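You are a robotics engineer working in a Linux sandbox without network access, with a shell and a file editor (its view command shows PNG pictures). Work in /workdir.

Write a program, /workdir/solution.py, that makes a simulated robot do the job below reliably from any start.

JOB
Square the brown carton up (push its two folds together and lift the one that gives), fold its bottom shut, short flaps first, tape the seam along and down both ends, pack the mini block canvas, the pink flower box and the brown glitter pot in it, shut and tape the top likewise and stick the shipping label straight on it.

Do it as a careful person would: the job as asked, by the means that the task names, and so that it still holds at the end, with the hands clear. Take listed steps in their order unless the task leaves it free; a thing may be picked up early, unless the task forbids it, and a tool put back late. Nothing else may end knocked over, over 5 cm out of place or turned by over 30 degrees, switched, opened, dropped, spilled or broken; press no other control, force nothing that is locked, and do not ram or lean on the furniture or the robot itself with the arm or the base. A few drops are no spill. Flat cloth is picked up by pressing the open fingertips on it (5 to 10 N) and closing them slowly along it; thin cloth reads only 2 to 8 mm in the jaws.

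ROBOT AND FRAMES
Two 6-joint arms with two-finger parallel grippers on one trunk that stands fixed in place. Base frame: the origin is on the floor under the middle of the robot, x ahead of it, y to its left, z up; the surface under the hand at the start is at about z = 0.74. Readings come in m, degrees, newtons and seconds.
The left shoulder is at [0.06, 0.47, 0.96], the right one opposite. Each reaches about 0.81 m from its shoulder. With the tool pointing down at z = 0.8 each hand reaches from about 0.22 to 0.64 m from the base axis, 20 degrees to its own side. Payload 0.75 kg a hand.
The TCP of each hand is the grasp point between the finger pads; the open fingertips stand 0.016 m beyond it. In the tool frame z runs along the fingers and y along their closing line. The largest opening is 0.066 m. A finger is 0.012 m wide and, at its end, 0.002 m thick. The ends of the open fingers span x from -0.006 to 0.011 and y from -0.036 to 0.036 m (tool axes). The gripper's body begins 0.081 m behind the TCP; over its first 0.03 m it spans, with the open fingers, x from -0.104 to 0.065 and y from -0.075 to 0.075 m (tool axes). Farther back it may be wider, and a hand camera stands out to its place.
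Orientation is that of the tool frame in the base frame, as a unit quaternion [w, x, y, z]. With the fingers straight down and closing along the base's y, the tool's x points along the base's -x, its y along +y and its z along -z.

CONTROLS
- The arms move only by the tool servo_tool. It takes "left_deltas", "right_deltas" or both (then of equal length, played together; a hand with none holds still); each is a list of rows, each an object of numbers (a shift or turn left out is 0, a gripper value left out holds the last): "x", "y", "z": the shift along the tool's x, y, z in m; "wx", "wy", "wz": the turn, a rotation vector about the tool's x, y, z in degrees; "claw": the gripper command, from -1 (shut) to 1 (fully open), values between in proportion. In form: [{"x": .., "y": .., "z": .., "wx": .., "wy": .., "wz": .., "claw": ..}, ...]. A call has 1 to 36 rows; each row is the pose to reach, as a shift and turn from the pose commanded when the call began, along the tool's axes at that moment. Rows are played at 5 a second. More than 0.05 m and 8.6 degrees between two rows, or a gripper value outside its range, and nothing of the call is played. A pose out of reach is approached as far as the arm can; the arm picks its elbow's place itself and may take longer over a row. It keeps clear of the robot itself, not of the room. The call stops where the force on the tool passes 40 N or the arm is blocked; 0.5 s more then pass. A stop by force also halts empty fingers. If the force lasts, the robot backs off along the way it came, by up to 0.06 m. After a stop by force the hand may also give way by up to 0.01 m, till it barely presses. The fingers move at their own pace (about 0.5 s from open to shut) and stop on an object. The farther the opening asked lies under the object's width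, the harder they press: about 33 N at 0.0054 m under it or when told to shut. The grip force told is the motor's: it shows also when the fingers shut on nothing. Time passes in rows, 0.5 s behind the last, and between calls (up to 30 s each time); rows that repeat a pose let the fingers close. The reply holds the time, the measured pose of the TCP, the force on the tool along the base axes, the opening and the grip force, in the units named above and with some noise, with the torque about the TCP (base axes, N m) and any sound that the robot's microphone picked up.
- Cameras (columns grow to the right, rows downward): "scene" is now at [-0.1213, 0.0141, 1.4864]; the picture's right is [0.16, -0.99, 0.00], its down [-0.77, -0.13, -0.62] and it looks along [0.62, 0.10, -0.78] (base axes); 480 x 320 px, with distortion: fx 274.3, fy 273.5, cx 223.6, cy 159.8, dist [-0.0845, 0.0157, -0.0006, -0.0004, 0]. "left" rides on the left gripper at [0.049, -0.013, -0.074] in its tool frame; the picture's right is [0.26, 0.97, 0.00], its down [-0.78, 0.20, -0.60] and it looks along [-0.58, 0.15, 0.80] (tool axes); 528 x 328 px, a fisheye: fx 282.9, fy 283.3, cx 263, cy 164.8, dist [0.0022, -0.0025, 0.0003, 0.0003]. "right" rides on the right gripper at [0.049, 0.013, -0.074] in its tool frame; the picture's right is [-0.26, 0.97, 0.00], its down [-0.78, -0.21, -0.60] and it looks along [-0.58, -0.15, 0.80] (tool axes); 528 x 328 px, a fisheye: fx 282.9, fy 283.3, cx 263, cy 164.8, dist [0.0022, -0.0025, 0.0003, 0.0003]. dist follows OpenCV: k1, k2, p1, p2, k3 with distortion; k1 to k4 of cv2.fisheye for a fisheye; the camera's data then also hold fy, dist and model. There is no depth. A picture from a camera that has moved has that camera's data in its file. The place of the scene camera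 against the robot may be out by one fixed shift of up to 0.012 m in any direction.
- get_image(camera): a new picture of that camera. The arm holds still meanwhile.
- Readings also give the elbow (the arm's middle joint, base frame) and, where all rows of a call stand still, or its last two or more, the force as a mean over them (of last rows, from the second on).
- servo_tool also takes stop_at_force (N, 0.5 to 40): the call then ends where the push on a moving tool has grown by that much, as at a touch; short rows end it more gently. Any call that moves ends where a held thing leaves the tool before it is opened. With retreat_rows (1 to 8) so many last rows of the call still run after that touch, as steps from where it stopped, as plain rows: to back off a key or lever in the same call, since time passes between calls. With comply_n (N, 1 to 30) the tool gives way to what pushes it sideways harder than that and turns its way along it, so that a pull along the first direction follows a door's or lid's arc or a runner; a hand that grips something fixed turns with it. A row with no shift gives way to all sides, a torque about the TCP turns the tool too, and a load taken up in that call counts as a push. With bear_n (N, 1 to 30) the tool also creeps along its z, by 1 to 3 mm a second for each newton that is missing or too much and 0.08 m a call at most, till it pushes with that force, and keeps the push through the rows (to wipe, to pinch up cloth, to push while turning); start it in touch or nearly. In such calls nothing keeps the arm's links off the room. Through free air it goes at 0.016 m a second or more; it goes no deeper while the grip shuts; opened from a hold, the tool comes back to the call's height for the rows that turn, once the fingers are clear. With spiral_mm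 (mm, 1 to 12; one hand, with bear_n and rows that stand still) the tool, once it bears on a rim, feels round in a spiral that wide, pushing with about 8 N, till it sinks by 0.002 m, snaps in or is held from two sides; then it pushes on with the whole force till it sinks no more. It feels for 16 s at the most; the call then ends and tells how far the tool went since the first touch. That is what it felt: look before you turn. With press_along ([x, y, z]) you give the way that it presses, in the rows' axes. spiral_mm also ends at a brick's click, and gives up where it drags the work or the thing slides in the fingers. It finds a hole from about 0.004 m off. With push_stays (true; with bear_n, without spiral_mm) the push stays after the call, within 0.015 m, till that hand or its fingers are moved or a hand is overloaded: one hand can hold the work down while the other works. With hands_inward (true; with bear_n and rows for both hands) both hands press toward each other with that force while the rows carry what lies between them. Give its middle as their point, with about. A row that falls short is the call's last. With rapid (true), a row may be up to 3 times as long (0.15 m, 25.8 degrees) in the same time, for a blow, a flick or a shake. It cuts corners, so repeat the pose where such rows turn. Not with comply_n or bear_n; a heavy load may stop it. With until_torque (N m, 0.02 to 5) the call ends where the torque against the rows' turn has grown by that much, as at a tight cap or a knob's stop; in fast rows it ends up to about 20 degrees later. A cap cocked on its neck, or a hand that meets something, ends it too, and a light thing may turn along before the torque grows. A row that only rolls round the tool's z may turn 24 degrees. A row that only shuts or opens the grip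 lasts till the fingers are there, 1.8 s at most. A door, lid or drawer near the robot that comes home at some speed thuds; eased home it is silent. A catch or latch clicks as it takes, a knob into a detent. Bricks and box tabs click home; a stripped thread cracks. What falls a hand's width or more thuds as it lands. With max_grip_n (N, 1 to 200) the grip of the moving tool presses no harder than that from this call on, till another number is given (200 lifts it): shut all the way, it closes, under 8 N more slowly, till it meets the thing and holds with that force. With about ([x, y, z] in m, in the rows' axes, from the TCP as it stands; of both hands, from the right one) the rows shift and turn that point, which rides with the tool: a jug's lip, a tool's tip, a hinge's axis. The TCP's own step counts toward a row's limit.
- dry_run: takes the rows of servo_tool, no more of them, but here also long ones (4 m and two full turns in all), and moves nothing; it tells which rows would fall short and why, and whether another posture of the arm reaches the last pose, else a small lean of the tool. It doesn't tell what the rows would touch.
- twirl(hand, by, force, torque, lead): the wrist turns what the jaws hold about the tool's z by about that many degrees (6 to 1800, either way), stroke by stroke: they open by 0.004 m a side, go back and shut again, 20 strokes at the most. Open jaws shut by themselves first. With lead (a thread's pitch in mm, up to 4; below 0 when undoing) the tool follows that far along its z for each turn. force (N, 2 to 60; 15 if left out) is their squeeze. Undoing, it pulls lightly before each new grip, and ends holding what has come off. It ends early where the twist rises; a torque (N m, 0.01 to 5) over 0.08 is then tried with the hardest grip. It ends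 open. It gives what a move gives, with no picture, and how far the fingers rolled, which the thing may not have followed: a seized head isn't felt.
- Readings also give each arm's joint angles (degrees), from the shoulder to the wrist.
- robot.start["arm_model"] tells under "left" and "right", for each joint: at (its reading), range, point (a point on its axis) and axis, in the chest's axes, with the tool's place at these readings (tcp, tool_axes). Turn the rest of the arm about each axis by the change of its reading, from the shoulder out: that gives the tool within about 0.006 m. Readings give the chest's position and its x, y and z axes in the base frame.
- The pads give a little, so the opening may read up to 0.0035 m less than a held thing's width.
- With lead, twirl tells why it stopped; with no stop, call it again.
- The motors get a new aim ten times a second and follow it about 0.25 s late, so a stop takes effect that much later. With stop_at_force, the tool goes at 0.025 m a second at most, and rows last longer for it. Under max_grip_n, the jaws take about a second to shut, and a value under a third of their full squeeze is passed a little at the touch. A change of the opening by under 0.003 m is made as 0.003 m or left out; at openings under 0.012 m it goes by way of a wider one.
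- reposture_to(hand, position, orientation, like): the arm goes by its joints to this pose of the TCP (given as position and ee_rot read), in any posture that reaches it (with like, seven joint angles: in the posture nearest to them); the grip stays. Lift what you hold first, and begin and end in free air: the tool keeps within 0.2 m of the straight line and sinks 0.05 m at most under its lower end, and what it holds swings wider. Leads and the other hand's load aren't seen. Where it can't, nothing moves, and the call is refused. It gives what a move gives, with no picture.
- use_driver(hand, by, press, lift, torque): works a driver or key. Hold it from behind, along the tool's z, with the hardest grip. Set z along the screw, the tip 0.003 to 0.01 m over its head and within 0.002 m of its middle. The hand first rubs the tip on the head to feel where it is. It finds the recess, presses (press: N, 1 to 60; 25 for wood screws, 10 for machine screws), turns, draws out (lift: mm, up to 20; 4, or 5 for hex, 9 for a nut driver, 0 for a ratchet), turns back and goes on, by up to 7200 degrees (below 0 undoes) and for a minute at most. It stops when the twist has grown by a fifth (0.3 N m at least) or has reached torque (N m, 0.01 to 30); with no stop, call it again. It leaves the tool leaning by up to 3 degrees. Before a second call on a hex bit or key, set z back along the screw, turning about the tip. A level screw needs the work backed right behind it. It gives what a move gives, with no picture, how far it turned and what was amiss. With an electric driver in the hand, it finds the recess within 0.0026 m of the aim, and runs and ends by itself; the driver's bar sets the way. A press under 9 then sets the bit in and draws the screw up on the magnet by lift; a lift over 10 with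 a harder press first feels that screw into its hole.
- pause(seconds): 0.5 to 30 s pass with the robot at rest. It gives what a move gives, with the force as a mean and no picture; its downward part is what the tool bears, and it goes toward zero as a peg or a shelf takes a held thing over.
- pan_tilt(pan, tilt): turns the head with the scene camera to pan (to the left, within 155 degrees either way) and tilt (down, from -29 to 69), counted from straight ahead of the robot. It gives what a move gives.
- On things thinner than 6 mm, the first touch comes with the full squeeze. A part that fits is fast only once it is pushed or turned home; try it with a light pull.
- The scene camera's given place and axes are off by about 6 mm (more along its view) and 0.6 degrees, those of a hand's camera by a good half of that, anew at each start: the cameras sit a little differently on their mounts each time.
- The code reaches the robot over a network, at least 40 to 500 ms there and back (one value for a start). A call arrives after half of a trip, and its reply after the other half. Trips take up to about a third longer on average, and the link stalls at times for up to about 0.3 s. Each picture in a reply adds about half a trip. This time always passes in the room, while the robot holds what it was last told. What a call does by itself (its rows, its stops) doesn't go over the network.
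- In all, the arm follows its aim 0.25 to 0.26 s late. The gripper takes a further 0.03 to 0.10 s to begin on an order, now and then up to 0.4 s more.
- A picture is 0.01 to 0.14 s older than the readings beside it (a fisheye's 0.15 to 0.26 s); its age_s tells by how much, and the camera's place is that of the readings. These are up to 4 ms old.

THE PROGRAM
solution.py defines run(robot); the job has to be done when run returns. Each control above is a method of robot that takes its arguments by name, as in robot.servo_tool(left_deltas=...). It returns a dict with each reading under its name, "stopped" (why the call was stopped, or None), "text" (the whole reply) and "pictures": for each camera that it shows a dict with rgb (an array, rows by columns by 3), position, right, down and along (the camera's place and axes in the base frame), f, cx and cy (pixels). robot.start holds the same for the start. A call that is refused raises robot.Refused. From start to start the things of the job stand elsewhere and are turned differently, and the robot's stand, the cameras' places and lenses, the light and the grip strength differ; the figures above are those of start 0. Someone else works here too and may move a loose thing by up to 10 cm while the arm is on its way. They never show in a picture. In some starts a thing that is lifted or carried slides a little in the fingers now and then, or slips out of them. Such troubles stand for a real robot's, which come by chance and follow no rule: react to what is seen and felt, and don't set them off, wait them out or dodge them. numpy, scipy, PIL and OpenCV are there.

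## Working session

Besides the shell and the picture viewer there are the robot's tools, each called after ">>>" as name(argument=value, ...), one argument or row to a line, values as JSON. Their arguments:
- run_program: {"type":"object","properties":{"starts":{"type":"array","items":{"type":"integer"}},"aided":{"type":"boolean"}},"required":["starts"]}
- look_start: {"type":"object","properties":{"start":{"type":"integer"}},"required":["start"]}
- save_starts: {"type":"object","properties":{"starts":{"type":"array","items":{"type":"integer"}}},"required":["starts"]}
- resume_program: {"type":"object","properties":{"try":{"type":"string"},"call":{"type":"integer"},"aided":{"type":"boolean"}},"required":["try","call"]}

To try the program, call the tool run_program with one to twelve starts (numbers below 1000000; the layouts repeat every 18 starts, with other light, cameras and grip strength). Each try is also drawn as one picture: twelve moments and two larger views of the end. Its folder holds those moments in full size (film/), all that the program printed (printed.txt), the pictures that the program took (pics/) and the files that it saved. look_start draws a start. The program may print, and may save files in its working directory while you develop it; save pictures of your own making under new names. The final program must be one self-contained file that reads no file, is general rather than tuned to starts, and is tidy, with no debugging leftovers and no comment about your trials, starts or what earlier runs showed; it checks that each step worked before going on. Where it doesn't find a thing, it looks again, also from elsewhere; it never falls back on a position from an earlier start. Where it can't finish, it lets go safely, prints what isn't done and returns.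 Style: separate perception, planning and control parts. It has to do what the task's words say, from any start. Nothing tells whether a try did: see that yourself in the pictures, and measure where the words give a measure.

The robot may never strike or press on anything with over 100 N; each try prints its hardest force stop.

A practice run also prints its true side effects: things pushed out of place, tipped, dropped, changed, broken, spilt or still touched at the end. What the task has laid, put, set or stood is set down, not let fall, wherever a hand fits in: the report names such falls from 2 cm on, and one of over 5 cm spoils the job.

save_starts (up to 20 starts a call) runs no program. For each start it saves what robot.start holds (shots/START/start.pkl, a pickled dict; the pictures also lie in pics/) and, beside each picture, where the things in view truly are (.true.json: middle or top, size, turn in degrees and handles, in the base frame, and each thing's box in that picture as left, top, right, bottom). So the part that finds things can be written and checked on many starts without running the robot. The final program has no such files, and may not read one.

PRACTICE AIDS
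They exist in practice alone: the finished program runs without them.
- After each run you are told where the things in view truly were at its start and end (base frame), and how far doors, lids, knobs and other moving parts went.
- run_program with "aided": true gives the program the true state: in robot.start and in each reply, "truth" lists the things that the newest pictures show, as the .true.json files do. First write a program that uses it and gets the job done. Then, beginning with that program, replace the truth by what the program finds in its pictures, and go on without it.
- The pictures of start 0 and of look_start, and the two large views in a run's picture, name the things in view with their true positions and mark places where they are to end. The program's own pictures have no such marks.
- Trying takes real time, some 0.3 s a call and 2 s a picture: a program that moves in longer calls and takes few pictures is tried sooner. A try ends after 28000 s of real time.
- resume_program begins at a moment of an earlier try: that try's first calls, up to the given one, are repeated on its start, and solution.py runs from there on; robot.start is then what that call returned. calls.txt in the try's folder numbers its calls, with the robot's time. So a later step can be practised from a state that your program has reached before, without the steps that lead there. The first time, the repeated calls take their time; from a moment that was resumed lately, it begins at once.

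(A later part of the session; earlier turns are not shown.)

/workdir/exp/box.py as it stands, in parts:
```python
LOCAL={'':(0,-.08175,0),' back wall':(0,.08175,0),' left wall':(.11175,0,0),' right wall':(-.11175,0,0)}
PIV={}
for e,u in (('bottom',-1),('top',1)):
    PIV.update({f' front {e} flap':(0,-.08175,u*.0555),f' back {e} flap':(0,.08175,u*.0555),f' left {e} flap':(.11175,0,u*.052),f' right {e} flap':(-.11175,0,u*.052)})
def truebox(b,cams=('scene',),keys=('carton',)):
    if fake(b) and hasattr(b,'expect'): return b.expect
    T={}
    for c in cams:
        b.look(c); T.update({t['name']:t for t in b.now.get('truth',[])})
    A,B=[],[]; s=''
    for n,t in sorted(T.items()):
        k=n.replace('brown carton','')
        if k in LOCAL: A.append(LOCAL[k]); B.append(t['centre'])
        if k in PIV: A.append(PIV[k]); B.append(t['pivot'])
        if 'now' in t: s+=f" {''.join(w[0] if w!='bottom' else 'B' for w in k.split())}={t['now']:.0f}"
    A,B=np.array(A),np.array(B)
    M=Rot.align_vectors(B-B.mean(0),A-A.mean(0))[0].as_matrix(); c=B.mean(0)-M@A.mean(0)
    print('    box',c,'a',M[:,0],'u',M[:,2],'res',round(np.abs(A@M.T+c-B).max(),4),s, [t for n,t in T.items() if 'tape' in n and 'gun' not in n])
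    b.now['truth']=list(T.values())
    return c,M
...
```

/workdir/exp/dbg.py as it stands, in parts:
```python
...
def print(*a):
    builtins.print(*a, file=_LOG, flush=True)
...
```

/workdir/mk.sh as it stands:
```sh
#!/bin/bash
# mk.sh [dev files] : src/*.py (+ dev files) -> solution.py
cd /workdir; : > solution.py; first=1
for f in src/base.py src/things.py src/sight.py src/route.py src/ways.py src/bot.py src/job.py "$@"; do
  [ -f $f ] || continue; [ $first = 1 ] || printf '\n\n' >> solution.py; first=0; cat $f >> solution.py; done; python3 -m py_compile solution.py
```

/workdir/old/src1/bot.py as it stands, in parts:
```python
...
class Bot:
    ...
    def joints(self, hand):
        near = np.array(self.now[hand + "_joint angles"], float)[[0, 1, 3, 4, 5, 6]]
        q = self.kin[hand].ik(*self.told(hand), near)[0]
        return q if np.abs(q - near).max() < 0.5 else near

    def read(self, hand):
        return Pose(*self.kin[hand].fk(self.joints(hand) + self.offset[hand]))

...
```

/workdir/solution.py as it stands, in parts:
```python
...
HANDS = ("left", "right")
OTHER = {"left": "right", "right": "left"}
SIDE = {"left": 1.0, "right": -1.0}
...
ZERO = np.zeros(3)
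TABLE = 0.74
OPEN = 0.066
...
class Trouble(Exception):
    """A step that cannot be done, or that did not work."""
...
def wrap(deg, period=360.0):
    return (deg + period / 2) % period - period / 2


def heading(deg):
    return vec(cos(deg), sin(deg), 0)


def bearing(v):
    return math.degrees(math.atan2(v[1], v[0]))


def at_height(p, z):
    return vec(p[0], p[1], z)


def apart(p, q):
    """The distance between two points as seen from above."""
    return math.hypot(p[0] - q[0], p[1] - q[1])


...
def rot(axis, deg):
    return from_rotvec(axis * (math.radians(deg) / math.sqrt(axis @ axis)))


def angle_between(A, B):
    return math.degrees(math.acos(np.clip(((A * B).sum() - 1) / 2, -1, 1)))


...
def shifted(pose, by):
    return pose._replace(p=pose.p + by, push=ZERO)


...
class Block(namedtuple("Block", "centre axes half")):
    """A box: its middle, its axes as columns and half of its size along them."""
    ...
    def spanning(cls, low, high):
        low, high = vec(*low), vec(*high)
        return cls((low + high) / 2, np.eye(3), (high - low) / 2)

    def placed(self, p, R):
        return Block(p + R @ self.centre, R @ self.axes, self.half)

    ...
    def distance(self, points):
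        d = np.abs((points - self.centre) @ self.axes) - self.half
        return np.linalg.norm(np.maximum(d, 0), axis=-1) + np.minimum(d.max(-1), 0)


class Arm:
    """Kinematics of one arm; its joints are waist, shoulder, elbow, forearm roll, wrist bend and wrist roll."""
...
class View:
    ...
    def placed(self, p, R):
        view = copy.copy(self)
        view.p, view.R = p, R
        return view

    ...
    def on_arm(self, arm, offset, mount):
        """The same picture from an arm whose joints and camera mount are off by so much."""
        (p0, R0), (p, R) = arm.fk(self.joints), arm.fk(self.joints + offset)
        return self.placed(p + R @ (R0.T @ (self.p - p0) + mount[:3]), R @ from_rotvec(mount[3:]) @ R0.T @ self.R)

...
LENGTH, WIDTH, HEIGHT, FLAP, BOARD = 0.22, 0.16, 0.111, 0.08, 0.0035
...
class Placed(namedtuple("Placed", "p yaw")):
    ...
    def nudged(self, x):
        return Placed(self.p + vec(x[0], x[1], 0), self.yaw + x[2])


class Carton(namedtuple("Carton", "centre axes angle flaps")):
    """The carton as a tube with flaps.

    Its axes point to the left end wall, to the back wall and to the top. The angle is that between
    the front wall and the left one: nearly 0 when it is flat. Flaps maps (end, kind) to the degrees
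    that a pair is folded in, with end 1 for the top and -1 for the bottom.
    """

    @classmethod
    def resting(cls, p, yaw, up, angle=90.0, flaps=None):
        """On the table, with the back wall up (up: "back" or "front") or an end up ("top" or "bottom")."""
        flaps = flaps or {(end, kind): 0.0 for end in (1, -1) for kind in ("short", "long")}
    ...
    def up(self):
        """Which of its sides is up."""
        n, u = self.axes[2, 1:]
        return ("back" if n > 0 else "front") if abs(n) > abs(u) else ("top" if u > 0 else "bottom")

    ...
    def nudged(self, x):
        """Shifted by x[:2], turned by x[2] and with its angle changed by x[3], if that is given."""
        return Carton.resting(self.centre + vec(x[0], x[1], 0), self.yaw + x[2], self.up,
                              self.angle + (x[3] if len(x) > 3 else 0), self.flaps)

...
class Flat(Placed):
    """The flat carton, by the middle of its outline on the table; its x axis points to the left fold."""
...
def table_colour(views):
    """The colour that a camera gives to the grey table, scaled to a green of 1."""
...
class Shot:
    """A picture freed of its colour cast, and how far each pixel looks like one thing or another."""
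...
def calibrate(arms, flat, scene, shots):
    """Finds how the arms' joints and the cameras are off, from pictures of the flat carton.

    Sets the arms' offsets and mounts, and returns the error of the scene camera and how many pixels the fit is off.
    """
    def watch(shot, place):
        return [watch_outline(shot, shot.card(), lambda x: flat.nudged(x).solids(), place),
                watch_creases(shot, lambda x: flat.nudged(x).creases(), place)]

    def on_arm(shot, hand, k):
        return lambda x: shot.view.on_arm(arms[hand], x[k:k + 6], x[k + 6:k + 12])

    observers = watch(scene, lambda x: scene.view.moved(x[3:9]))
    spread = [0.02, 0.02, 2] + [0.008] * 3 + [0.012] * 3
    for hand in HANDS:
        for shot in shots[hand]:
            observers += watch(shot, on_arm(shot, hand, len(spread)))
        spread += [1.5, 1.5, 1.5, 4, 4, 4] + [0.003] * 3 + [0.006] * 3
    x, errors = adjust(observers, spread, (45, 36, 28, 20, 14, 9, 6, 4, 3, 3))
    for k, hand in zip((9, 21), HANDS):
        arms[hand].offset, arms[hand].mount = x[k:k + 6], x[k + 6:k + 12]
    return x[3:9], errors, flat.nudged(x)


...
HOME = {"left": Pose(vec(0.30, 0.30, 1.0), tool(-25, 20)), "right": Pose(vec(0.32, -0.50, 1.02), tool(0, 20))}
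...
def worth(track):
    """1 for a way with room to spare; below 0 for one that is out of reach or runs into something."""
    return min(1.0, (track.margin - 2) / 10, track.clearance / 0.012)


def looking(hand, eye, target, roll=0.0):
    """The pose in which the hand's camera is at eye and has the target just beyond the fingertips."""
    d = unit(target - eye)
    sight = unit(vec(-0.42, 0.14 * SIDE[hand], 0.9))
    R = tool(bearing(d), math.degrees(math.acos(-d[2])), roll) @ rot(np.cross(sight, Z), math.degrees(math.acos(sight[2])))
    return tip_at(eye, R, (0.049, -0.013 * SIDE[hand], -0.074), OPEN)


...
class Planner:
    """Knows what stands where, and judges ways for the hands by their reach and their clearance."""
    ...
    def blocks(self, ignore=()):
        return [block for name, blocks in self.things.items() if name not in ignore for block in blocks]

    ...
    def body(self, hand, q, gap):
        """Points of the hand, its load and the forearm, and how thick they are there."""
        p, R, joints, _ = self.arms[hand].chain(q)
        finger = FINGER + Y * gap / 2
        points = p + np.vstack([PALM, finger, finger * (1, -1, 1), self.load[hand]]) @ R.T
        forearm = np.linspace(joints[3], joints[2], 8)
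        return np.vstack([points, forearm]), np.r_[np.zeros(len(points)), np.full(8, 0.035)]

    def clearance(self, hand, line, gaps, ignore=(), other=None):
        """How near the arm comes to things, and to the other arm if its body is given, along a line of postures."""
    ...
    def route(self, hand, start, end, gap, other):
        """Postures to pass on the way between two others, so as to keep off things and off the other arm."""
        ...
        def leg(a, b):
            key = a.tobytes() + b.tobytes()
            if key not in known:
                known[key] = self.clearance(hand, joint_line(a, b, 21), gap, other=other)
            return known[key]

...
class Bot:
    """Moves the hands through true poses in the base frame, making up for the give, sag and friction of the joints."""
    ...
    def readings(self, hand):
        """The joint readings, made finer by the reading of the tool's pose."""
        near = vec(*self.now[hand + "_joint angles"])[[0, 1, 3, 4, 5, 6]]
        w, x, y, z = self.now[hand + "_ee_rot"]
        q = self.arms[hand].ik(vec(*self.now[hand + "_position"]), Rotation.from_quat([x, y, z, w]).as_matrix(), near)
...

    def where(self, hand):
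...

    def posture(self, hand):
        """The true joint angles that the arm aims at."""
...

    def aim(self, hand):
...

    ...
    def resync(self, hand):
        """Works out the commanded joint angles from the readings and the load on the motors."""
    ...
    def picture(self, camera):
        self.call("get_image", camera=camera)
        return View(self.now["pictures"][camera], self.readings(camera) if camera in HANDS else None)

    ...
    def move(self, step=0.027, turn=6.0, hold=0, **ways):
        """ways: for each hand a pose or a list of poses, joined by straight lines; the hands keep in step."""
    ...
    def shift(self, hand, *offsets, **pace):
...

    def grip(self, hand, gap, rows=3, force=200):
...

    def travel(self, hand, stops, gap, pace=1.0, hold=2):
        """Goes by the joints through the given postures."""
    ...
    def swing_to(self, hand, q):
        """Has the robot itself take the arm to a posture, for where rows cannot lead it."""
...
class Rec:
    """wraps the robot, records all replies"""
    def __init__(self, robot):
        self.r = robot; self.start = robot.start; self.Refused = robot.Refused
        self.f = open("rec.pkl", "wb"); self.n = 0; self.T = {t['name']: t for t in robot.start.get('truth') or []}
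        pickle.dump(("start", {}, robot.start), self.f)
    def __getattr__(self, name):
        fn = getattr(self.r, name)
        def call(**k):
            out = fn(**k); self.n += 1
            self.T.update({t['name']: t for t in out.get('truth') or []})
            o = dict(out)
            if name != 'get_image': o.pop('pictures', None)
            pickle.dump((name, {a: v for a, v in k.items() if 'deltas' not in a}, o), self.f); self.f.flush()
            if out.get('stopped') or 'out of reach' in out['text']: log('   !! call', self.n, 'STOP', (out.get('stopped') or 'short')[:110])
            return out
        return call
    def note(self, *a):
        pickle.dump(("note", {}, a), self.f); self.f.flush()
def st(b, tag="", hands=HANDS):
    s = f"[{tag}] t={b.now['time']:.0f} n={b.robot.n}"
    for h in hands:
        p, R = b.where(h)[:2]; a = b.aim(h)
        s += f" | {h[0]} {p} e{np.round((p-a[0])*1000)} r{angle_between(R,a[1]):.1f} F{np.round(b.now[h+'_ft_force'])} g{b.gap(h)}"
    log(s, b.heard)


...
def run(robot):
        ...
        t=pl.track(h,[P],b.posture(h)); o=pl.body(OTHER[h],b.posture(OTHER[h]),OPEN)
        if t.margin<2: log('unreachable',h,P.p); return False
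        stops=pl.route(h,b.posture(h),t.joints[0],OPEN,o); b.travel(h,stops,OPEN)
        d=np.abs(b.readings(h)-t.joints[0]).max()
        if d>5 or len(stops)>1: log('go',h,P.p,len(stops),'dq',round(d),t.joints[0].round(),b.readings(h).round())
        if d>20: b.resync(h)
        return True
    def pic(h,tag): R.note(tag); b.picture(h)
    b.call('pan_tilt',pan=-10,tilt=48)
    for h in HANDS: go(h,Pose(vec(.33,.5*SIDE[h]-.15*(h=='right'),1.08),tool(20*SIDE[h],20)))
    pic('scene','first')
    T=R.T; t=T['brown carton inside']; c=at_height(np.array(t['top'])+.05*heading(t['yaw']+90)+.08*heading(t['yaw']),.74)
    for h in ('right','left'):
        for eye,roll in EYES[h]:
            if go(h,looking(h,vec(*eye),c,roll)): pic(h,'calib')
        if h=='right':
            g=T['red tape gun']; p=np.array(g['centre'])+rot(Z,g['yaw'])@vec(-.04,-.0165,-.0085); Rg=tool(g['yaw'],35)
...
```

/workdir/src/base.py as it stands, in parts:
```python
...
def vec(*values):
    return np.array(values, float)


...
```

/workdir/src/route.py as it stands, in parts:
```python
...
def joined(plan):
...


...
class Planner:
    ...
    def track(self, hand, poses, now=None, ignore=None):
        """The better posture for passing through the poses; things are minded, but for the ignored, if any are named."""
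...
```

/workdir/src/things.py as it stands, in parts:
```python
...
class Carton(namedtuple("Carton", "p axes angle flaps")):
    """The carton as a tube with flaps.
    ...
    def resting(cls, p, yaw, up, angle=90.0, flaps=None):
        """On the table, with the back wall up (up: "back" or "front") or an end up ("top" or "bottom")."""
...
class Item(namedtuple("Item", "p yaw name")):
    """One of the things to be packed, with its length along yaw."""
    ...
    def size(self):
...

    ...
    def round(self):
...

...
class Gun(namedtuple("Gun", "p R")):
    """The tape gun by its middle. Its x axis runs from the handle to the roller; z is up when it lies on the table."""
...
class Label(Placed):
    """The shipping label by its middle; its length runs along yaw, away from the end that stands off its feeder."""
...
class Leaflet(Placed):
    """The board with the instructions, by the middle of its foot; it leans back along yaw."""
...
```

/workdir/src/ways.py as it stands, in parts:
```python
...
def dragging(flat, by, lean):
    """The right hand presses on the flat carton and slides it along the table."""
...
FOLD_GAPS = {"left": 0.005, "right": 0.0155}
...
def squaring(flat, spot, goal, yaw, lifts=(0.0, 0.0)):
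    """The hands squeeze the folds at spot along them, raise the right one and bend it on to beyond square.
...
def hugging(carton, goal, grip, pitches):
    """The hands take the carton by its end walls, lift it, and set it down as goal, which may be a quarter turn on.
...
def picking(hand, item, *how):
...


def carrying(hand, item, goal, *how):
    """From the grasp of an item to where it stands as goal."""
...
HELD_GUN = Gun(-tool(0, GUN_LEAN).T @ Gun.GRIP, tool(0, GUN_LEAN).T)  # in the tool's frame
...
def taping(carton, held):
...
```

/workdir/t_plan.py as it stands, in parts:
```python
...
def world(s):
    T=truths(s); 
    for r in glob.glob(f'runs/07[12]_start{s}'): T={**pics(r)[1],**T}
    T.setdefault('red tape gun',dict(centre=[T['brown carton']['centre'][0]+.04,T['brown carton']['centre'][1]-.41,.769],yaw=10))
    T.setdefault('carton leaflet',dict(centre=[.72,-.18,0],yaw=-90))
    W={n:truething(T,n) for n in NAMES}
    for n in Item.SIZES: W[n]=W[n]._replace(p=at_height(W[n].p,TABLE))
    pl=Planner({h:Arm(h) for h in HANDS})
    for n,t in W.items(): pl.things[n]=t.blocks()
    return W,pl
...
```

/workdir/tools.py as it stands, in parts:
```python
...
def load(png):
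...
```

```bash
cd /workdir; cat > t_plan3.py <<'E'
from t_plan import *
W,pl=world(9); C='brown carton'
lying=Carton.resting(vec(.40,-.17,0),90,'back'); st=Carton.resting(vec(.39,-.19,0),113,'bottom')
t=pl.track('right',joined(hugging(lying,st,(.035,0),{'left':6,'right':12}))['right']); print(np.array(t.joints)[::6].round())
t=pl.track('right',joined(taping(st,HELD_GUN))['right']); print(np.array(t.joints)[::8].round())
S=pickle.load(open('shots/0/start.pkl','rb')); print([(j['range']) for j in S['arm_model']['right']['joints']] if 'joints' in S['arm_model']['right'] else list(S['arm_model']['right']))
E
python3 t_plan3.py
```

```text
[[ -12.   34.  130.  -90.  -90.  -74.]
 [  -4.   35.  131.  -82.  -88.  -76.]
 [  -4.   28.  124.  -90.  -86.  -42.]
 [  -4.   27.  113.  -99.  -87.  -11.]
 [  -3.   32.  102. -106.  -91.   15.]
 [  -1.   40.   90. -112.  -97.   37.]
 [  -3.   49.   80. -116. -101.   45.]]
[[ 27. -19. 110. 158. -35.   7.]
 [ 32. -17. 121. 143. -27.  28.]
 [ 48. -14. 110. 130. -45.  38.]
 [ 71.   6.  91. 118. -68.  49.]
 [ 83.  32.  59. 113. -86.  38.]
 [ 86.  50.  52. 106. -91.  36.]
 [ 81.  26.  64. 120. -79.  48.]
 [ 71.   5.  75. 129. -72.  41.]
 [ 54. -11.  96. 133. -57.  31.]]
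['at', 'range', 'point', 'axis', 'slides', 'tcp', 'tool_axes']
```

```bash
cd /workdir; python3 -c "
import pickle; print(pickle.load(open('shots/0/start.pkl','rb'))['arm_model']['right']['range'])"
cat >> src/ways.py <<'E'


# ======================================================================================
# Planning: where the work is done
# ======================================================================================

CARTON, GUN, LABEL, LEAFLET = "brown carton", "tape gun", "shipping label", "leaflet"
ITEMS = tuple(Item.SIZES)
SQUARING_GOAL = vec(0.40, -0.06, TABLE)
# Places for the standing carton about which both hands reach all that they have to: x, y and yaw.
STANDS = [(x, y, yaw) for x in (0.39, 0.38, 0.405) for y in (-0.19, -0.175, -0.205) for yaw in (112, 109, 115)]
WORK_ROOM = [Block.spanning((0.25, -0.32, TABLE), (0.55, -0.015, 1.0)),
             Block.spanning((-0.14, -0.10, 0), (0.17, 0.10, 0.2)).placed(vec(0.39, -0.18, TABLE), rot(Z, 112))]


def nearness(blocks, others):
    points = np.vstack([block.points(0.02) for block in blocks])
    return min(other.distance(points).min() for other in others)


def clearing(planner, flat, items):
    """How far to slide the flat carton before it is squared up, and the names of the items that are in the way."""
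    fixed = planner.blocks(ignore=("table", "platform", CARTON) + ITEMS)
    best, top = None, -np.inf
    goals = [flat.p] + [vec(x, y, TABLE) for x in (0.39, 0.41, 0.43) for y in np.arange(-0.23, -0.1, 0.02)]
    for goal in sorted(goals, key=lambda p: apart(p, flat.p)):
        by = goal - flat.p
        cost = 0.2 * by.any() + np.linalg.norm(by)
        if 1 - cost <= top:
            break
        swept = [flat.nudged((*by[:2] * t, 0)).blocks()[0] for t in (0.33, 0.67, 1)] if by.any() else []
        if swept and nearness(swept, fixed) < min(0.012, nearness(flat.blocks(), fixed)):
            continue
        for spot in (0, 0.03, -0.03):
            plan = squaring(flat.nudged((*by[:2], 0)), spot, SQUARING_GOAL, 90)
            value = planner.worth(plan, ("table", CARTON) + ITEMS, top + cost) - cost - abs(spot)
            if value <= top:
                continue
            line = planner.track("left", joined(plan)["left"]).joints[::2]
            hand = np.vstack([planner.body("left", q, FOLD_GAPS["left"])[0] for q in line])
            blocking = [item.name for item in items if item.blocks()[0].distance(hand).min() < 0.009
                        or nearness(item.blocks(), swept + WORK_ROOM) < 0.008]
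            if value - 0.3 * len(blocking) > top:
                best, top = (by, blocking), value - 0.3 * len(blocking)
    return best


def grasp_options(item, turns=(0, 180)):
    turns = np.arange(0, 360, 30) if item.round else turns
    return [(lean / 150 + abs(tilt) / 25, turn, lean, tilt) for turn in turns for lean in (10, 22, 35) for tilt in (0, 8, -8)]


def moving(planner, hand, item, places):
    """How best to move an item to one of the places (cost, point, yaw): its worth, the item there and the grasp."""
    def plan(goal, *how):
        return picking(hand, item, *how) + carrying(hand, item, goal, *how)

    others = planner.blocks(ignore=("table", "platform", item.name))
    grasps = [(cost + 1 - planner.worth(picking(hand, item, *how), (item.name,)), *how) for cost, *how in grasp_options(item)]
    options = []
    for cost, turn, lean, tilt in sorted(grasps)[:4]:
        for extra, p, yaw in places:
            goal = item._replace(p=p, yaw=yaw - turn)
            room = nearness(goal.blocks(), others)
            if room > 0.01:
                options.append((cost + extra + max(0.0, 0.03 - room) * 20, goal, turn, lean, tilt))
    if not options:
        raise Trouble(f"there is no room to put the {item.name}")
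    return planner.best(options, plan, (item.name,))
E
cat > src/job.py <<'E'
# ======================================================================================
# The job
# ======================================================================================

# Where each hand's camera looks at the flat carton from, and how the hand is rolled, to show the errors of all joints.
CALIBRATION_EYES = {
    "right": [((0.27, -0.40, 1.03), 60), ((0.25, -0.32, 0.98), -60), ((0.24, -0.16, 0.99), 60), ((0.48, -0.21, 1.0), 30),
              ((0.45, -0.15, 1.04), -30), ((0.33, -0.25, 1.1), 0), ((0.42, -0.45, 0.98), 0), ((0.46, -0.45, 0.93), -60)],
    "left": [((0.32, 0.15, 0.99), -60), ((0.39, 0.09, 1.06), -60), ((0.23, 0.04, 1.0), -60), ((0.24, 0.01, 1.03), 60),
             ((0.34, 0.05, 1.0), 0), ((0.51, 0.10, 0.99), 30), ((0.42, 0.10, 0.95), -30), ((0.30, 0.10, 1.12), 90)]}
MIDDLE = vec(0.48, -0.15, TABLE)


def moved(old, new):
    """By how much a thing's place has changed, with a degree counted as a millimetre."""
    return max(apart(old.p, new.p), abs(wrap(new.yaw - old.yaw)) / 1000)


class Worker:
    """Looks for things, and takes the hands along plans."""

    def __init__(self, robot):
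        self.bot = Bot(robot)
        self.planner = Planner(self.bot.arms)
        self.table, self.head, self.things = {}, np.zeros(6), {}

    @property
    def carton(self):
        return self.things[CARTON]

    def note(self, name, thing):
        self.things[name] = thing
        self.planner.things[name] = thing.blocks()
        return thing

    def shot(self, camera):
        view = self.bot.picture(camera)
        return Shot(view.moved(self.head) if camera == "scene" else view.on_arm(self.bot.arms[camera]), self.table[camera])

    def spot(self, name, shot, span=0.12, turn=24):
        """The thing if the shot shows it, else None."""
        thing, score = locate(shot, self.things[name], span, turn)
        return self.note(name, thing) if score > 0.3 else None

    def find(self, name, span=0.12, turn=24):
        """Looks for a thing with the head, then with the hands out of the way, then with the hands' cameras."""
        if self.spot(name, self.shot("scene"), span, turn):
            return self.things[name]
        self.park()
        if self.spot(name, self.shot("scene"), max(span, 0.3), 90):
            return self.things[name]
        for hand, x in itertools.product(HANDS, (0.3, 0.45)):
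            pose = looking(hand, vec(x, 0.3 * SIDE[hand] - 0.1, 1.12), at_height(self.things[name].p, TABLE))
            if hand in self.table and self.planner.worth([leg(**{hand: pose})]) > 0:
                self.go(hand, [pose])
                found = self.spot(name, self.shot(hand), 0.25, 90)
                self.park(hand)
                if found:
                    return found
        raise Trouble(f"the {name} is nowhere to be seen")

    def go(self, hand, poses):
        """Takes the hand round all things to the first of the poses, in a posture that suits the others too."""
        bot, planner = self.bot, self.planner
        end, gap = planner.track(hand, poses, bot.posture(hand)).joints[0], poses[0].gap
        other = planner.body(OTHER[hand], bot.posture(OTHER[hand]), OPEN)
        for _ in range(3):
            why = bot.travel(hand, planner.route(hand, bot.posture(hand), end, OPEN if gap is None else gap, other), gap)
            if not why and np.abs(bot.readings(hand) + bot.arms[hand].offset - end).max() < 8:
                return
            bot.resync(hand)
            if not bot.now["stopped"] and planner.clearance(hand, [bot.posture(hand), end], OPEN) > 0.06:
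                bot.swing_to(hand, end)
        raise Trouble(f"the {hand} hand does not get to {np.round(poses[0].p, 2)}")

    def park(self, *hands):
        for hand in hands or HANDS:
            if np.linalg.norm(self.bot.aim(hand).p - HOME[hand].p) > 0.01:
                self.go(hand, [HOME[hand]])

    def approach(self, plan):
        for hand, poses in joined(plan).items():
            self.go(hand, poses)

    def follow(self, plan):
        for ways, pace in plan:
            why = self.bot.move(**ways, **pace)
            if why:
                raise Trouble(f"a hand was stopped ({why})")

    def choose(self, options, make, ignore=()):
        """The plan for the best of the options."""
        value, arguments = self.planner.best(options, make, ignore)
        if value < -0.5:
            raise Trouble("the hands have no room or no reach for it")
        return arguments

    def begin(self, name, make):
        """Brings the hands to the start of the plan make(thing), and returns the plan once the thing is still there."""
        thing = self.find(name)
        for _ in range(4):
            plan = make(thing)
            self.approach(plan)
            old, thing = thing, self.find(name)
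            if moved(old, thing) < 0.012:
                return make(thing)
        raise Trouble(f"the {name} keeps moving")


class Job(Worker):
    """The steps of the job; each ends with a check that it has worked."""

    def look_round(self):
        """Finds the things on the table, and how the arms and the cameras are off."""
        self.bot.call("pan_tilt", pan=-10, tilt=48)
        self.planner.things["unseen"] = [Block.spanning((0.62, -1, 0), (1, 1, 1.0)), Block.spanning((0, -1, 0), (1, 1, 0.84))]
        self.park()
        self.table["scene"] = table_colour([self.bot.picture("scene")])
        self.things = {CARTON: Flat(MIDDLE, 90), GUN: Gun.lying(MIDDLE - Y * 0.33, 0),
                       LABEL: Label(at_height(MIDDLE + Y * 0.3, Label.FED), 0), LEAFLET: Leaflet(MIDDLE + X * 0.18, 0)}
        self.things.update({name: Item(MIDDLE + Y * 0.25, 0, name) for name in ITEMS})
        self.spot(LEAFLET, self.shot("scene"), 0.22, 32)
        self.calibrate()
        shot = self.shot("scene")
        self.spot(LEAFLET, shot)
        for name in (GUN, LABEL) + ITEMS:
            if not self.spot(name, shot, 0.3, 90 if name in ITEMS else 60):
                self.find(name, 0.4, 90)
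        del self.planner.things["unseen"]
        self.gun_place = self.things[GUN]

    def calibrate(self):
        for _ in range(3):
            flat, views = self.find(CARTON, 0.26, 60), {hand: [] for hand in HANDS}
            for hand, eyes in CALIBRATION_EYES.items():
                for eye, roll in eyes:
                    pose = looking(hand, vec(*eye), flat.p, roll)
                    if self.planner.worth([leg(**{hand: pose})], ("unseen",)) > 0:
                        self.go(hand, [pose])
                        views[hand].append(self.bot.picture(hand))
                self.park(hand)
                self.table[hand] = table_colour(views[hand])
            scene = Shot(self.bot.picture("scene"), self.table["scene"])
            if moved(flat, self.find(CARTON)) < 0.005:
                arms, head, fit = calibrate(flat, scene, {hand: [Shot(v, self.table[hand]) for v in views[hand]] for hand in HANDS})
                if fit > 0.55:
                    self.bot.arms.update(arms)
                    self.head = head
                    return
        raise Trouble("the cameras' pictures do not agree")

    def make_room(self):
        """Moves items that are in the way, and slides the flat carton to where both hands get at its folds."""
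        for _ in range(6):
            flat = self.find(CARTON)
            by, blocking = clearing(self.planner, flat, [self.find(name, turn=90) for name in ITEMS])
            if blocking:
                name = max(blocking, key=lambda name: self.things[name].p[1])
                places = [(apart((x, y), (0.36, 0.14)), vec(x, y, TABLE), yaw) for x in (0.34, 0.38, 0.42, 0.46)
                          for y in np.arange(0.12, 0.34, 0.04) for yaw in (-20, -60)]
                self.move_item("left", name, places)
            elif np.linalg.norm(by) > 0.012:
                goal = flat.p + by
                lean, = self.choose([(lean / 100, lean) for lean in (0, 6, 12)], lambda lean: dragging(flat, by, lean), (CARTON, "table"))
                self.follow(self.begin(CARTON, lambda flat: dragging(flat, goal - flat.p, lean))[1:])
                self.note(CARTON, self.carton._replace(p=goal))
            else:
                return
            self.park()

    def take_item(self, hand, name, how_for):
        """Grips an item; how_for(item) tells how, and that is returned."""
        for _ in range(4):
            old = self.find(name, turn=90)
            how = how_for(old)
            self.approach(picking(hand, old, *how))
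            item = self.spot(name, self.shot(hand), 0.035, 12)
            if item and moved(old, item) < 0.02:
                plan = picking(hand, item, *how)
                self.follow(plan[1:])
                self.bot.grip(hand, 0.0, 7, 8)
                if abs(self.bot.gap(hand) + 0.002 - item.size[1]) < 0.007:
                    return how
                self.release(hand)
            self.park(hand)
        raise Trouble(f"the {hand} hand gets no hold of the {name}")

    def release(self, hand, rise=0.07):
        self.bot.grip(hand, OPEN, 3)
        self.bot.shift(hand, Z * rise, step=0.02)

    def move_item(self, hand, name, places):
        goals = []

        def how_for(item):
            value, (goal, *how) = moving(self.planner, hand, item, places)
            if value < -0.5:
                raise Trouble(f"the {hand} hand has no room or no reach for the {name}")
            goals.append(goal)
            return how

        how = self.take_item(hand, name, how_for)
        for ways, pace in carrying(hand, self.things[name], goals[-1], *how):
            if self.bot.move(**ways, **pace):
                break
        else:
            self.note(name, goals[-1])
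        self.release(hand)

    def square(self):
        """Squares the carton up."""
        flat = self.find(CARTON)
        options = [(abs(spot) * 3 + k / 10, spot, SQUARING_GOAL + by, 90)
                   for spot in (0, 0.02, -0.02, 0.035, -0.035) for k, by in enumerate((ZERO, Y * 0.015, -X * 0.015))]
        how = self.choose(options, lambda *how: squaring(flat, *how), ("table", CARTON))
        plan = self.begin(CARTON, lambda flat: squaring(flat, *how))
        self.follow(plan[:1])
        lifts = [self.feel_table(hand, plan[1].ways[hand][0]) for hand in HANDS]
        plan = squaring(self.carton, *how, lifts)
        self.follow(plan[1:5])
        if np.linalg.norm(self.bot.where("left").p - self.bot.where("right").p) > 0.6:
            raise Trouble("neither fold gives")
        self.follow(plan[5:])
        self.note(CARTON, Carton.resting(how[1] - Y * LENGTH / 2, 90, "back"))
        self.park()
        self.find(CARTON)

    def feel_table(self, hand, pose):
        """How much higher than reckoned the table is for a hand in this pose beside a fold."""
        sunk = 0.0065 if hand == "left" else 0.0095
        rear = (FOLD_GAPS[hand] + 0.004) / 2
        level = shifted(pose, Z * (rear - sunk))
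        self.follow([leg(**{hand: shifted(level, Z * 0.012)}), leg(**{hand: level._replace(p=level.p - Z * 0.006, push=-Z * 4)}, step=0.004, hold=2)])
        lift = self.bot.where(hand).p[2] - level.p[2]
        self.follow([leg(**{hand: shifted(level, Z * 0.015)})])
        return lift

    def turn(self, goals, grip):
        """Lifts the carton by its ends and sets it down as the best of the goals (cost, carton)."""
        carton = self.find(CARTON)
        options = [(cost + (pitch - 10) / 25, goal, grip, {"left": 6, "right": pitch}) for cost, goal in goals for pitch in (10, 13, 16)]
        how = self.choose(options, lambda *how: hugging(carton, *how), (CARTON,))
        self.follow(self.begin(CARTON, lambda carton: hugging(carton, *how)))
        self.note(CARTON, how[0])
        self.park()
        self.find(CARTON)

    def stands(self, up):
        """Places for the standing carton, the cheaper the better the gun reaches along its seam there."""
        cartons = [Carton.resting(vec(x, y, 0), yaw, up, 90, self.carton.flaps) for x, y, yaw in STANDS]
        return [(1 - self.planner.worth(taping(carton, HELD_GUN), self.things) + k / 200, carton) for k, carton in enumerate(cartons)]

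    def stand_bottom_up(self):
        self.turn(self.stands("bottom"), (0.035, 0))


def run(robot):
    job = Job(robot)
E
cat > dev/dbg.py <<'E'
import pickle, builtins, time, traceback, base64, zlib
np.set_printoptions(precision=3, suppress=True, linewidth=220)
_LOG = open("log.txt", "w")
def log(*a):
    builtins.print(*a, file=_LOG, flush=True)
class Rec:
    """wraps the robot, records all replies"""
    def __init__(self, robot):
        self.r = robot; self.start = robot.start; self.Refused = robot.Refused
        self.f = open("rec.pkl", "wb"); self.n = 0; self.T = {t['name']: t for t in robot.start.get('truth') or []}; self.last={}
        pickle.dump(("start", {}, robot.start), self.f)
    def __getattr__(self, name):
        fn = getattr(self.r, name)
        def call(**k):
            out = fn(**k); self.n += 1
            if name=='get_image': self.last={t['name']: t for t in out.get('truth') or []}
            self.T.update({t['name']: t for t in out.get('truth') or []})
            o = dict(out)
            if name != 'get_image': o.pop('pictures', None)
            pickle.dump((name, {a: v for a, v in k.items() if 'deltas' not in a}, o), self.f); self.f.flush()
            if out.get('stopped') or 'out of reach' in out['text']: log('   !! call', self.n, 'STOP', (out.get('stopped') or 'short')[:110])
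            return out
        return call
    def note(self, *a):
        pickle.dump(("note", {}, a), self.f); self.f.flush()
def st(b, tag="", hands=HANDS):
    s = f"   [{tag}] t={b.now['time']:.0f} n={b.robot.n}"
    for h in hands:
        p, R = b.where(h)[:2]; a = b.aim(h)
        s += f" | {h[0]} {p} e{np.round((p-a[0])*1000)} r{angle_between(R,a[1]):.1f} F{np.round(b.now[h+'_ft_force'])} g{b.gap(h)}"
    log(s, b.heard)
LOCAL={'':(0,-.08175,0),' back wall':(0,.08175,0),' left wall':(.11175,0,0),' right wall':(-.11175,0,0)}
PIV={}
for e,u in (('bottom',-1),('top',1)):
    PIV.update({f' front {e} flap':(0,-.08175,u*.0555),f' back {e} flap':(0,.08175,u*.0555),f' left {e} flap':(.11175,0,u*.052),f' right {e} flap':(-.11175,0,u*.052)})
def truebox(T):
    A,B=[],[]; s=''
    for n,t in sorted(T.items()):
        k=n.replace('brown carton','')
        if k in LOCAL: A.append(LOCAL[k]); B.append(t['centre'])
        if k in PIV and 'pivot' in t: A.append(PIV[k]); B.append(t['pivot'])
        if 'now' in t and abs(t['now'])>6: s+=f" {''.join(w[0] if w!='bottom' else 'B' for w in k.split())}={t['now']:.0f}"
    if len(A)<3: return None,None,s
    A,B=np.array(A),np.array(B)
    M=Rotation.align_vectors(B-B.mean(0),A-A.mean(0))[0].as_matrix()
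    return B.mean(0)-M@A.mean(0),M,s
def against(T,name,a):
    t=T.get({GUN:'red tape gun',LEAFLET:'carton leaflet'}.get(name,name)); s=''
    if isinstance(a,Carton):
        c,M,s=truebox(T)
        if c is None: return s
        yaw=bearing(M[:,0]); s=f' tilt{angle_between(rot(Z,wrap(a.yaw-yaw))@M,a.axes):.0f}'+s
    elif not t: return ''
    elif isinstance(a,Flat): c,yaw=np.array(t['centre'])+.08*heading(t['yaw']),t['yaw']+180; c[2]=TABLE
    else:
        c,yaw=np.array(t['centre']),t['yaw']+(0 if name==GUN else 90)
        if name in ITEMS: c[2]=t['foot_top_z'][0]
        if name==LEAFLET: c=at_height(c-heading(yaw)*.0965,TABLE)
    return f" err{np.round((a.p-c)*1000)} {0 if getattr(a,'round',0) else wrap(a.yaw-yaw,180):.0f}"+s
_locate=locate
def locate(shot,thing,*a,**k):
    out=_locate(shot,thing,*a,**k); locate.last=(thing,out,shot.view.fisheye); return out
class Dev(Job):
    loud=False
    def spot(self,name,shot,*a,**k):
        out=super().spot(name,shot,*a,**k); old,(t,sc),fe=locate.last; self.bot.robot.note('spot',name,type(old).__name__,tuple(old),tuple(t),sc)
        log(f"   see n={self.bot.robot.n} {name[-6:]}{'*' if fe else ''} {t.p[:2]} {t.yaw:.0f} s{sc:.2f}"+against(self.bot.robot.last,name,t)+('' if out else ' MISS'))
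        return out
    def follow(self,plan):
        for i,l in enumerate(plan):
            super().follow([l])
            if self.loud: st(self.bot,f'leg{i}',list(l.ways))
    def choose(self,options,make,ignore=()):
        t0=time.time(); v,a=self.planner.best(options,make,ignore); log('   choose',round(v,2),[x.p[:2].tolist()+[round(x.yaw)] if hasattr(x,'yaw') else x for x in a],f'{time.time()-t0:.0f}s')
        return super().choose([(0,*a)],make,ignore)
    def peek(self,tag='',cam='scene'):
        self.bot.picture(cam); c,M,s=truebox(self.bot.robot.last); log('   peek',tag,c,s)
    def save(self,tag):
        d={k:v for k,v in vars(self).items() if k not in('bot','planner')}
        def enc(v): return {k:enc(x) for k,x in v.items()} if isinstance(v,dict) else [enc(x) for x in v] if isinstance(v,list) else ('@',type(v).__name__,tuple(v)) if hasattr(v,'_fields') else v
        pickle.dump(dict(n=self.bot.robot.n+BASE,vars=enc(d),obst=list(self.planner.things),arms={h:np.r_[a.offset,a.shoulder-Arm(h).shoulder,a.mount] for h,a in self.bot.arms.items()}),open(f'state_{tag}.pkl','wb'))
    def restore(self,blob):
        S=pickle.loads(zlib.decompress(base64.b64decode(blob)))
        def dec(v): return {k:dec(x) for k,x in v.items()} if isinstance(v,dict) else [dec(x) for x in v] if isinstance(v,list) else globals()[v[1]](*v[2]) if isinstance(v,tuple) and v and isinstance(v[0],str) and v[0]=='@' else v
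        vars(self).update(dec(S['vars'])); self.bot.arms.update({h:Arm(h,e) for h,e in S['arms'].items()})
        for n,t in self.things.items():
            if n in S['obst']: self.note(n,t)
    def steps(self,*names):
        for n in names:
            self.save(n); log(f"== {n} t={self.bot.now['time']:.0f} n={self.bot.robot.n}")
            try: getattr(self,n)()
            except Trouble as e: log('TROUBLE',e); print('TROUBLE',n,e); return
            except Exception: log(traceback.format_exc()); print('CRASH',n); return
        self.save('end'); log(f"== end t={self.bot.now['time']:.0f} n={self.bot.robot.n}")
BASE=0; BLOB=None
def start(robot):
    j=Dev(Rec(robot))
    if BLOB: j.restore(BLOB)
    return j
E
cat > dev/x.py <<'E'
def run(robot):
    j=start(robot); j.steps('look_round','make_room'); j.loud=True; j.steps('square','stand_bottom_up')
E
cat > res.sh <<'E'
#!/bin/bash
# res.sh runfolder step devfile : builds solution.py to go on from that step of that run; prints the call number
cd /workdir; python3 - "$1" "$2" <<'P'
import sys,pickle,zlib,base64
raw=open(f'runs/{sys.argv[1]}/state_{sys.argv[2]}.pkl','rb').read(); n=pickle.loads(raw)['n']
open('dev/_state.py','w').write(f'BASE={n}; BLOB={base64.b64encode(zlib.compress(raw))!r}\n'); print('call',n)
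P
./mk.sh dev/dbg.py dev/_state.py ${3:-dev/x.py}
E
chmod +x res.sh
cat > t_plan4.py <<'E'
from t_plan import *
for s in range(18):
    W,pl=world(s); t0=time.time(); f=W[CARTON]; r=clearing(pl,f,[W[n] for n in ITEMS]); o=''
    for n in r[1]:
        v,a=moving(pl,'left',W[n],[(apart((x, y), (0.36, 0.14)), vec(x, y, TABLE), yaw) for x in (0.34, 0.38, 0.42, 0.46) for y in np.arange(0.12, 0.34, 0.04) for yaw in (-20, -60)]); o+=f' {n[-6:]} {v:.1f} {a[0].p[:2].round(2)} {a[1:]}'
    print(s,f.p[:2].round(2),r[0][:2].round(2),o,round(time.time()-t0,1))
E
./mk.sh dev/dbg.py dev/x.py; python3 t_plan4.py
```

```text
[[-175.0, 175.0], [-104.0, 70.0], [0.0, 0.0], [2.0, 178.0], [-175.0, 175.0], [-105.0, 126.0], [-175.0, 175.0]]
0 [ 0.43 -0.2 ] [-0.02  0.07]  canvas 0.9 [0.38 0.32] [0, 10, 0] er pot -0.6 [0.34 0.32] [np.int64(330), 22, 0] 3.1
1 [ 0.41 -0.2 ] [-0.02 -0.01]  er pot 1.0 [0.42 0.16] [np.int64(0), 10, 0] 1.2
2 [ 0.44 -0.15] [-0.03  0.04]  0.9
3 [ 0.38 -0.22] [0. 0.]  0.1
4 [ 0.48 -0.27] [-0.05  0.04]  canvas 0.9 [0.34 0.16] [0, 10, 0] er pot 1.0 [0.34 0.16] [np.int64(210), 22, 0] 2.2
5 [ 0.39 -0.21] [0.   0.02]  canvas 0.9 [0.46 0.24] [180, 10, 0] 2.4
6 [ 0.38 -0.08] [0. 0.]  0.1
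7 [ 0.43 -0.2 ] [-0.04  0.03]  1.1
8 [ 0.44 -0.2 ] [-0.01  0.03]  canvas 0.9 [0.46 0.24] [180, 10, 0] er pot 1.0 [0.46 0.16] [np.int64(210), 10, 0] 2.2
9 [ 0.44 -0.17] [0. 0.]  0.1
10 [ 0.44 -0.17] [-0.01 -0.  ]  1.2
11 [ 0.38 -0.22] [0. 0.]  er pot 1.0 [0.38 0.24] [np.int64(30), 10, 0] 1.4
12 [ 0.53 -0.28] [-0.14  0.07]  canvas 0.8 [0.34 0.16] [0, 22, 0] er pot 1.0 [0.34 0.16] [np.int64(270), 35, 0] 2.7
13 [ 0.38 -0.22] [0. 0.]  er pot 1.0 [0.34 0.24] [np.int64(0), 10, 0] 1.4
14 [ 0.42 -0.18] [0. 0.]  er pot 1.0 [0.34 0.2 ] [np.int64(60), 10, 0] 1.6
15 [ 0.45 -0.19] [-0.02  0.06]  canvas 0.9 [0.42 0.2 ] [0, 10, 0] er pot 1.0 [0.42 0.2 ] [np.int64(60), 10, 0] 2.9
16 [ 0.38 -0.26] [0.01 0.15]  canvas 0.9 [0.42 0.12] [0, 10, 0] er pot 1.0 [0.42 0.16] [np.int64(180), 22, 0] 3.0
17 [ 0.44 -0.17] [0. 0.]  0.1
```

>>> run_program(
  starts=[9,12],
  aided=true,
)

```text
start 9: the program ran to its end; ended at 115 s after 64 calls; force stops 1, the hardest at 41 N; side effects: none; picture: runs/073_start9/film.png
truly, at the start (base frame, m): brown carton middle [0.435, -0.09, 0.742], turned -90.0 degrees; mini block canvas middle [0.35, 0.1, 0.757], turned -87.0 degrees; brown carton inside top [0.385, -0.09, 0.823], turned -90.0 degrees; pink flower box middle [0.408, 0.21, 0.757], turned -159.0 degrees; brown glitter pot middle [0.517, 0.065, 0.76], turned 143.0 degrees; shipping label middle [0.545, 0.175, 0.815], turned -90.0 degrees; label feeder middle [0.571, 0.175, 0.777], turned -90.0 degrees; brown carton left bottom flap middle [0.343, -0.06, 0.748], turned to 0.0 degrees (shut 90.0, open 0.0); brown carton back bottom flap middle [0.339, -0.25, 0.751], turned to 0.0 degrees (shut 90.0, open 0.0); brown carton front bottom flap middle [0.339,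 -0.09, 0.742], turned to 0.0 degrees (shut 90.0, open 0.0); brown carton left wall middle [0.435, -0.06, 0.748], turned to 2.0 degrees (shut 90.0, open 0.0); brown carton back wall middle [0.435, -0.25, 0.751], turned to 178.0 degrees (shut 90.0, open 0.0); brown carton left top flap middle [0.527, -0.06, 0.748], turned to 0.0 degrees (shut 90.0, open 0.0); brown carton front top flap middle [0.531, -0.09, 0.742], turned to 0.0 degrees (shut 90.0, open 0.0); brown carton back top flap middle [0.531, -0.25, 0.751], turned to 0.0 degrees (shut 90.0, open 0.0)
truly, at the end (base frame, m): brown carton middle [0.435, -0.09, 0.742], turned -90.0 degrees; mini block canvas middle [0.35, 0.1, 0.757], turned -87.0 degrees; brown carton inside top [0.385, -0.09, 0.823], turned -90.0 degrees; pink flower box middle [0.408, 0.21, 0.757], turned -159.0 degrees; brown glitter pot middle [0.517, 0.065, 0.76], turned 143.0 degrees; shipping label middle [0.545, 0.175, 0.815], turned -90.0 degrees; brown carton left wall middle [0.435, -0.06, 0.748], turned to 2.0 degrees (shut 90.0, open 0.0); brown carton right wall middle [0.435, -0.28, 0.745], turned to 2.0 degrees (shut 90.0, open 0.0); brown carton left bottom flap middle [0.343, -0.06, 0.748], turned to 0.0 degrees (shut 90.0, open 0.0); brown carton right bottom flap middle [0.343, -0.28, 0.745], turned to -0.0 degrees (shut 90.0, open 0.0); brown carton back wall middle [0.435, -0.25, 0.751], turned to 178.0 degrees (shut 90.0, open 0.0); brown carton front bottom flap middle [0.339, -0.09, 0.742], turned to 0.0 degrees (shut 90.0, open 0.0); brown carton back bottom flap middle [0.339, -0.25, 0.751], turned to 0.0 degrees (shut 90.0, open 0.0); red tape gun middle [0.464, -0.511, 0.769], turned 10.0 degrees; brown carton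 left top flap middle [0.527, -0.06, 0.748], turned to 0.0 degrees (shut 90.0, open 0.0); brown carton front top flap middle [0.531, -0.09, 0.742], turned to 0.0 degrees (shut 90.0, open 0.0)
truly, parts that move: brown carton left bottom flap turns from 90 (shut) to 0 (open) degrees: 0 at the start, 0 to 0 on the way, 0 at the end; brown carton back bottom flap turns from 90 (shut) to 0 (open) degrees: 0 at the start, 0 to 0 on the way, 0 at the end; brown carton front bottom flap turns from 90 (shut) to 0 (open) degrees: 0 at the start, 0 to 0 on the way, 0 at the end; brown carton left wall turns from 90 (shut) to 0 (open) degrees: 2 at the start, 2 to 2 on the way, 2 at the end; brown carton back wall turns from 90 (shut) to 0 (open) degrees: 178 at the start, 178 to 178 on the way, 178 at the end; brown carton left top flap turns from 90 (shut) to 0 (open) degrees: 0 at the start, 0 to 0 on the way, 0 at the end; brown carton front top flap turns from 90 (shut) to 0 (open) degrees: 0 at the start, 0 to 0 on the way, 0 at the end; brown carton back top flap turns from 90 (shut) to 0 (open) degrees: 0 at the start, 0 to 0 on the way, 0 at the end
TROUBLE square a hand was stopped (stopped in row 7 (right hand): the force on the tool passed its limit at 41 N (the readings are from after the stop); the commanded pose is now the measured one)

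start 12: the program ran to its end; ended at 169 s after 113 calls; force stops 1, the hardest at 40 N; side effects: none; picture: runs/073_start12/film.png
truly, at the start (base frame, m): mini block canvas middle [0.37, -0.049, 0.757], turned 175.0 degrees; brown carton inside top [0.493, -0.187, 0.823], turned -101.0 degrees; pink flower box middle [0.458, 0.131, 0.757], turned -13.0 degrees; brown glitter pot middle [0.517, -0.002, 0.76], turned -61.0 degrees; shipping label middle [0.627, 0.058, 0.815], turned -76.0 degrees; brown carton back bottom flap middle [0.416, -0.334, 0.751], turned to 0.0 degrees (shut 90.0, open 0.0); brown carton back wall middle [0.51, -0.353, 0.751], turned to 178.0 degrees (shut 90.0, open 0.0); brown carton front bottom flap middle [0.447, -0.178, 0.742], turned to 0.0 degrees (shut 90.0, open 0.0); brown carton left bottom flap middle [0.457, -0.149, 0.748], turned to 0.0 degrees (shut 90.0, open 0.0); brown carton left wall middle [0.547, -0.167, 0.748], turned to 2.0 degrees (shut 90.0, open 0.0); brown carton back top flap middle [0.605, -0.372, 0.751], turned to 0.0 degrees (shut 90.0, open 0.0); label feeder middle [0.653, 0.064, 0.777], turned -76.0 degrees; red tape gun middle [0.524, -0.553, 0.769], turned 24.0 degrees; brown carton front top flap middle [0.636, -0.215, 0.742], turned to 0.0 degrees (shut 90.0, open 0.0); brown carton left top flap middle [0.638, -0.185, 0.748], turned to 0.0 degrees (shut 90.0, open 0.0)
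truly, at the end (base frame, m): brown carton middle [0.417, -0.117, 0.742], turned -103.0 degrees; mini block canvas middle [0.34, 0.278, 0.757], turned -110.0 degrees; brown carton inside top [0.369, -0.106, 0.823], turned -103.0 degrees; pink flower box middle [0.458, 0.131, 0.757], turned -13.0 degrees; brown glitter pot middle [0.34, 0.159, 0.76], turned -21.0 degrees; shipping label middle [0.627, 0.058, 0.815], turned -76.0 degrees; brown carton left wall middle [0.424, -0.088, 0.748], turned to 2.0 degrees (shut 90.0, open 0.0); brown carton right wall middle [0.375, -0.303, 0.745], turned to 2.0 degrees (shut 90.0, open 0.0); brown carton left top flap middle [0.514, -0.109, 0.748], turned to 0.0 degrees (shut 90.0, open 0.0); brown carton left bottom flap middle [0.334, -0.067, 0.748], turned to 0.0 degrees (shut 90.0, open 0.0); brown carton back wall middle [0.381, -0.273, 0.751], turned to 178.0 degrees (shut 90.0, open 0.0); brown carton right top flap middle [0.465, -0.323, 0.745], turned to -0.0 degrees (shut 90.0, open 0.0); brown carton right bottom flap middle [0.285, -0.282, 0.745], turned to -0.0 degrees (shut 90.0, open 0.0); brown carton front top flap middle [0.511, -0.139, 0.742], turned to 0.0 degrees (shut 90.0, open 0.0); brown carton front bottom flap middle [0.323, -0.096, 0.742], turned to 0.0 degrees (shut 90.0, open 0.0); brown carton back top flap middle [0.475, -0.295, 0.751], turned to 0.0 degrees (shut 90.0, open 0.0)
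truly, parts that move: brown carton back bottom flap turns from 90 (shut) to 0 (open) degrees: 0 at the start, 0 to 0 on the way, 0 at the end; brown carton back wall turns from 90 (shut) to 0 (open) degrees: 178 at the start, 178 to 178 on the way, 178 at the end; brown carton front bottom flap turns from 90 (shut) to 0 (open) degrees: 0 at the start, 0 to 0 on the way, 0 at the end; brown carton left bottom flap turns from 90 (shut) to 0 (open) degrees: 0 at the start, 0 to 0 on the way, 0 at the end; brown carton left wall turns from 90 (shut) to 0 (open) degrees: 2 at the start, 2 to 2 on the way, 2 at the end; brown carton back top flap turns from 90 (shut) to 0 (open) degrees: 0 at the start, 0 to 0 on the way, 0 at the end; brown carton front top flap turns from 90 (shut) to 0 (open) degrees: 0 at the start, 0 to 0 on the way, 0 at the end; brown carton left top flap turns from 90 (shut) to 0 (open) degrees: 0 at the start, 0 to 0 on the way, 0 at the end
TROUBLE square a hand was stopped (stopped in row 7 (left hand): the force on the tool passed its limit at 40 N (the readings are from after the stop); the commanded pose is now the measured one)
```

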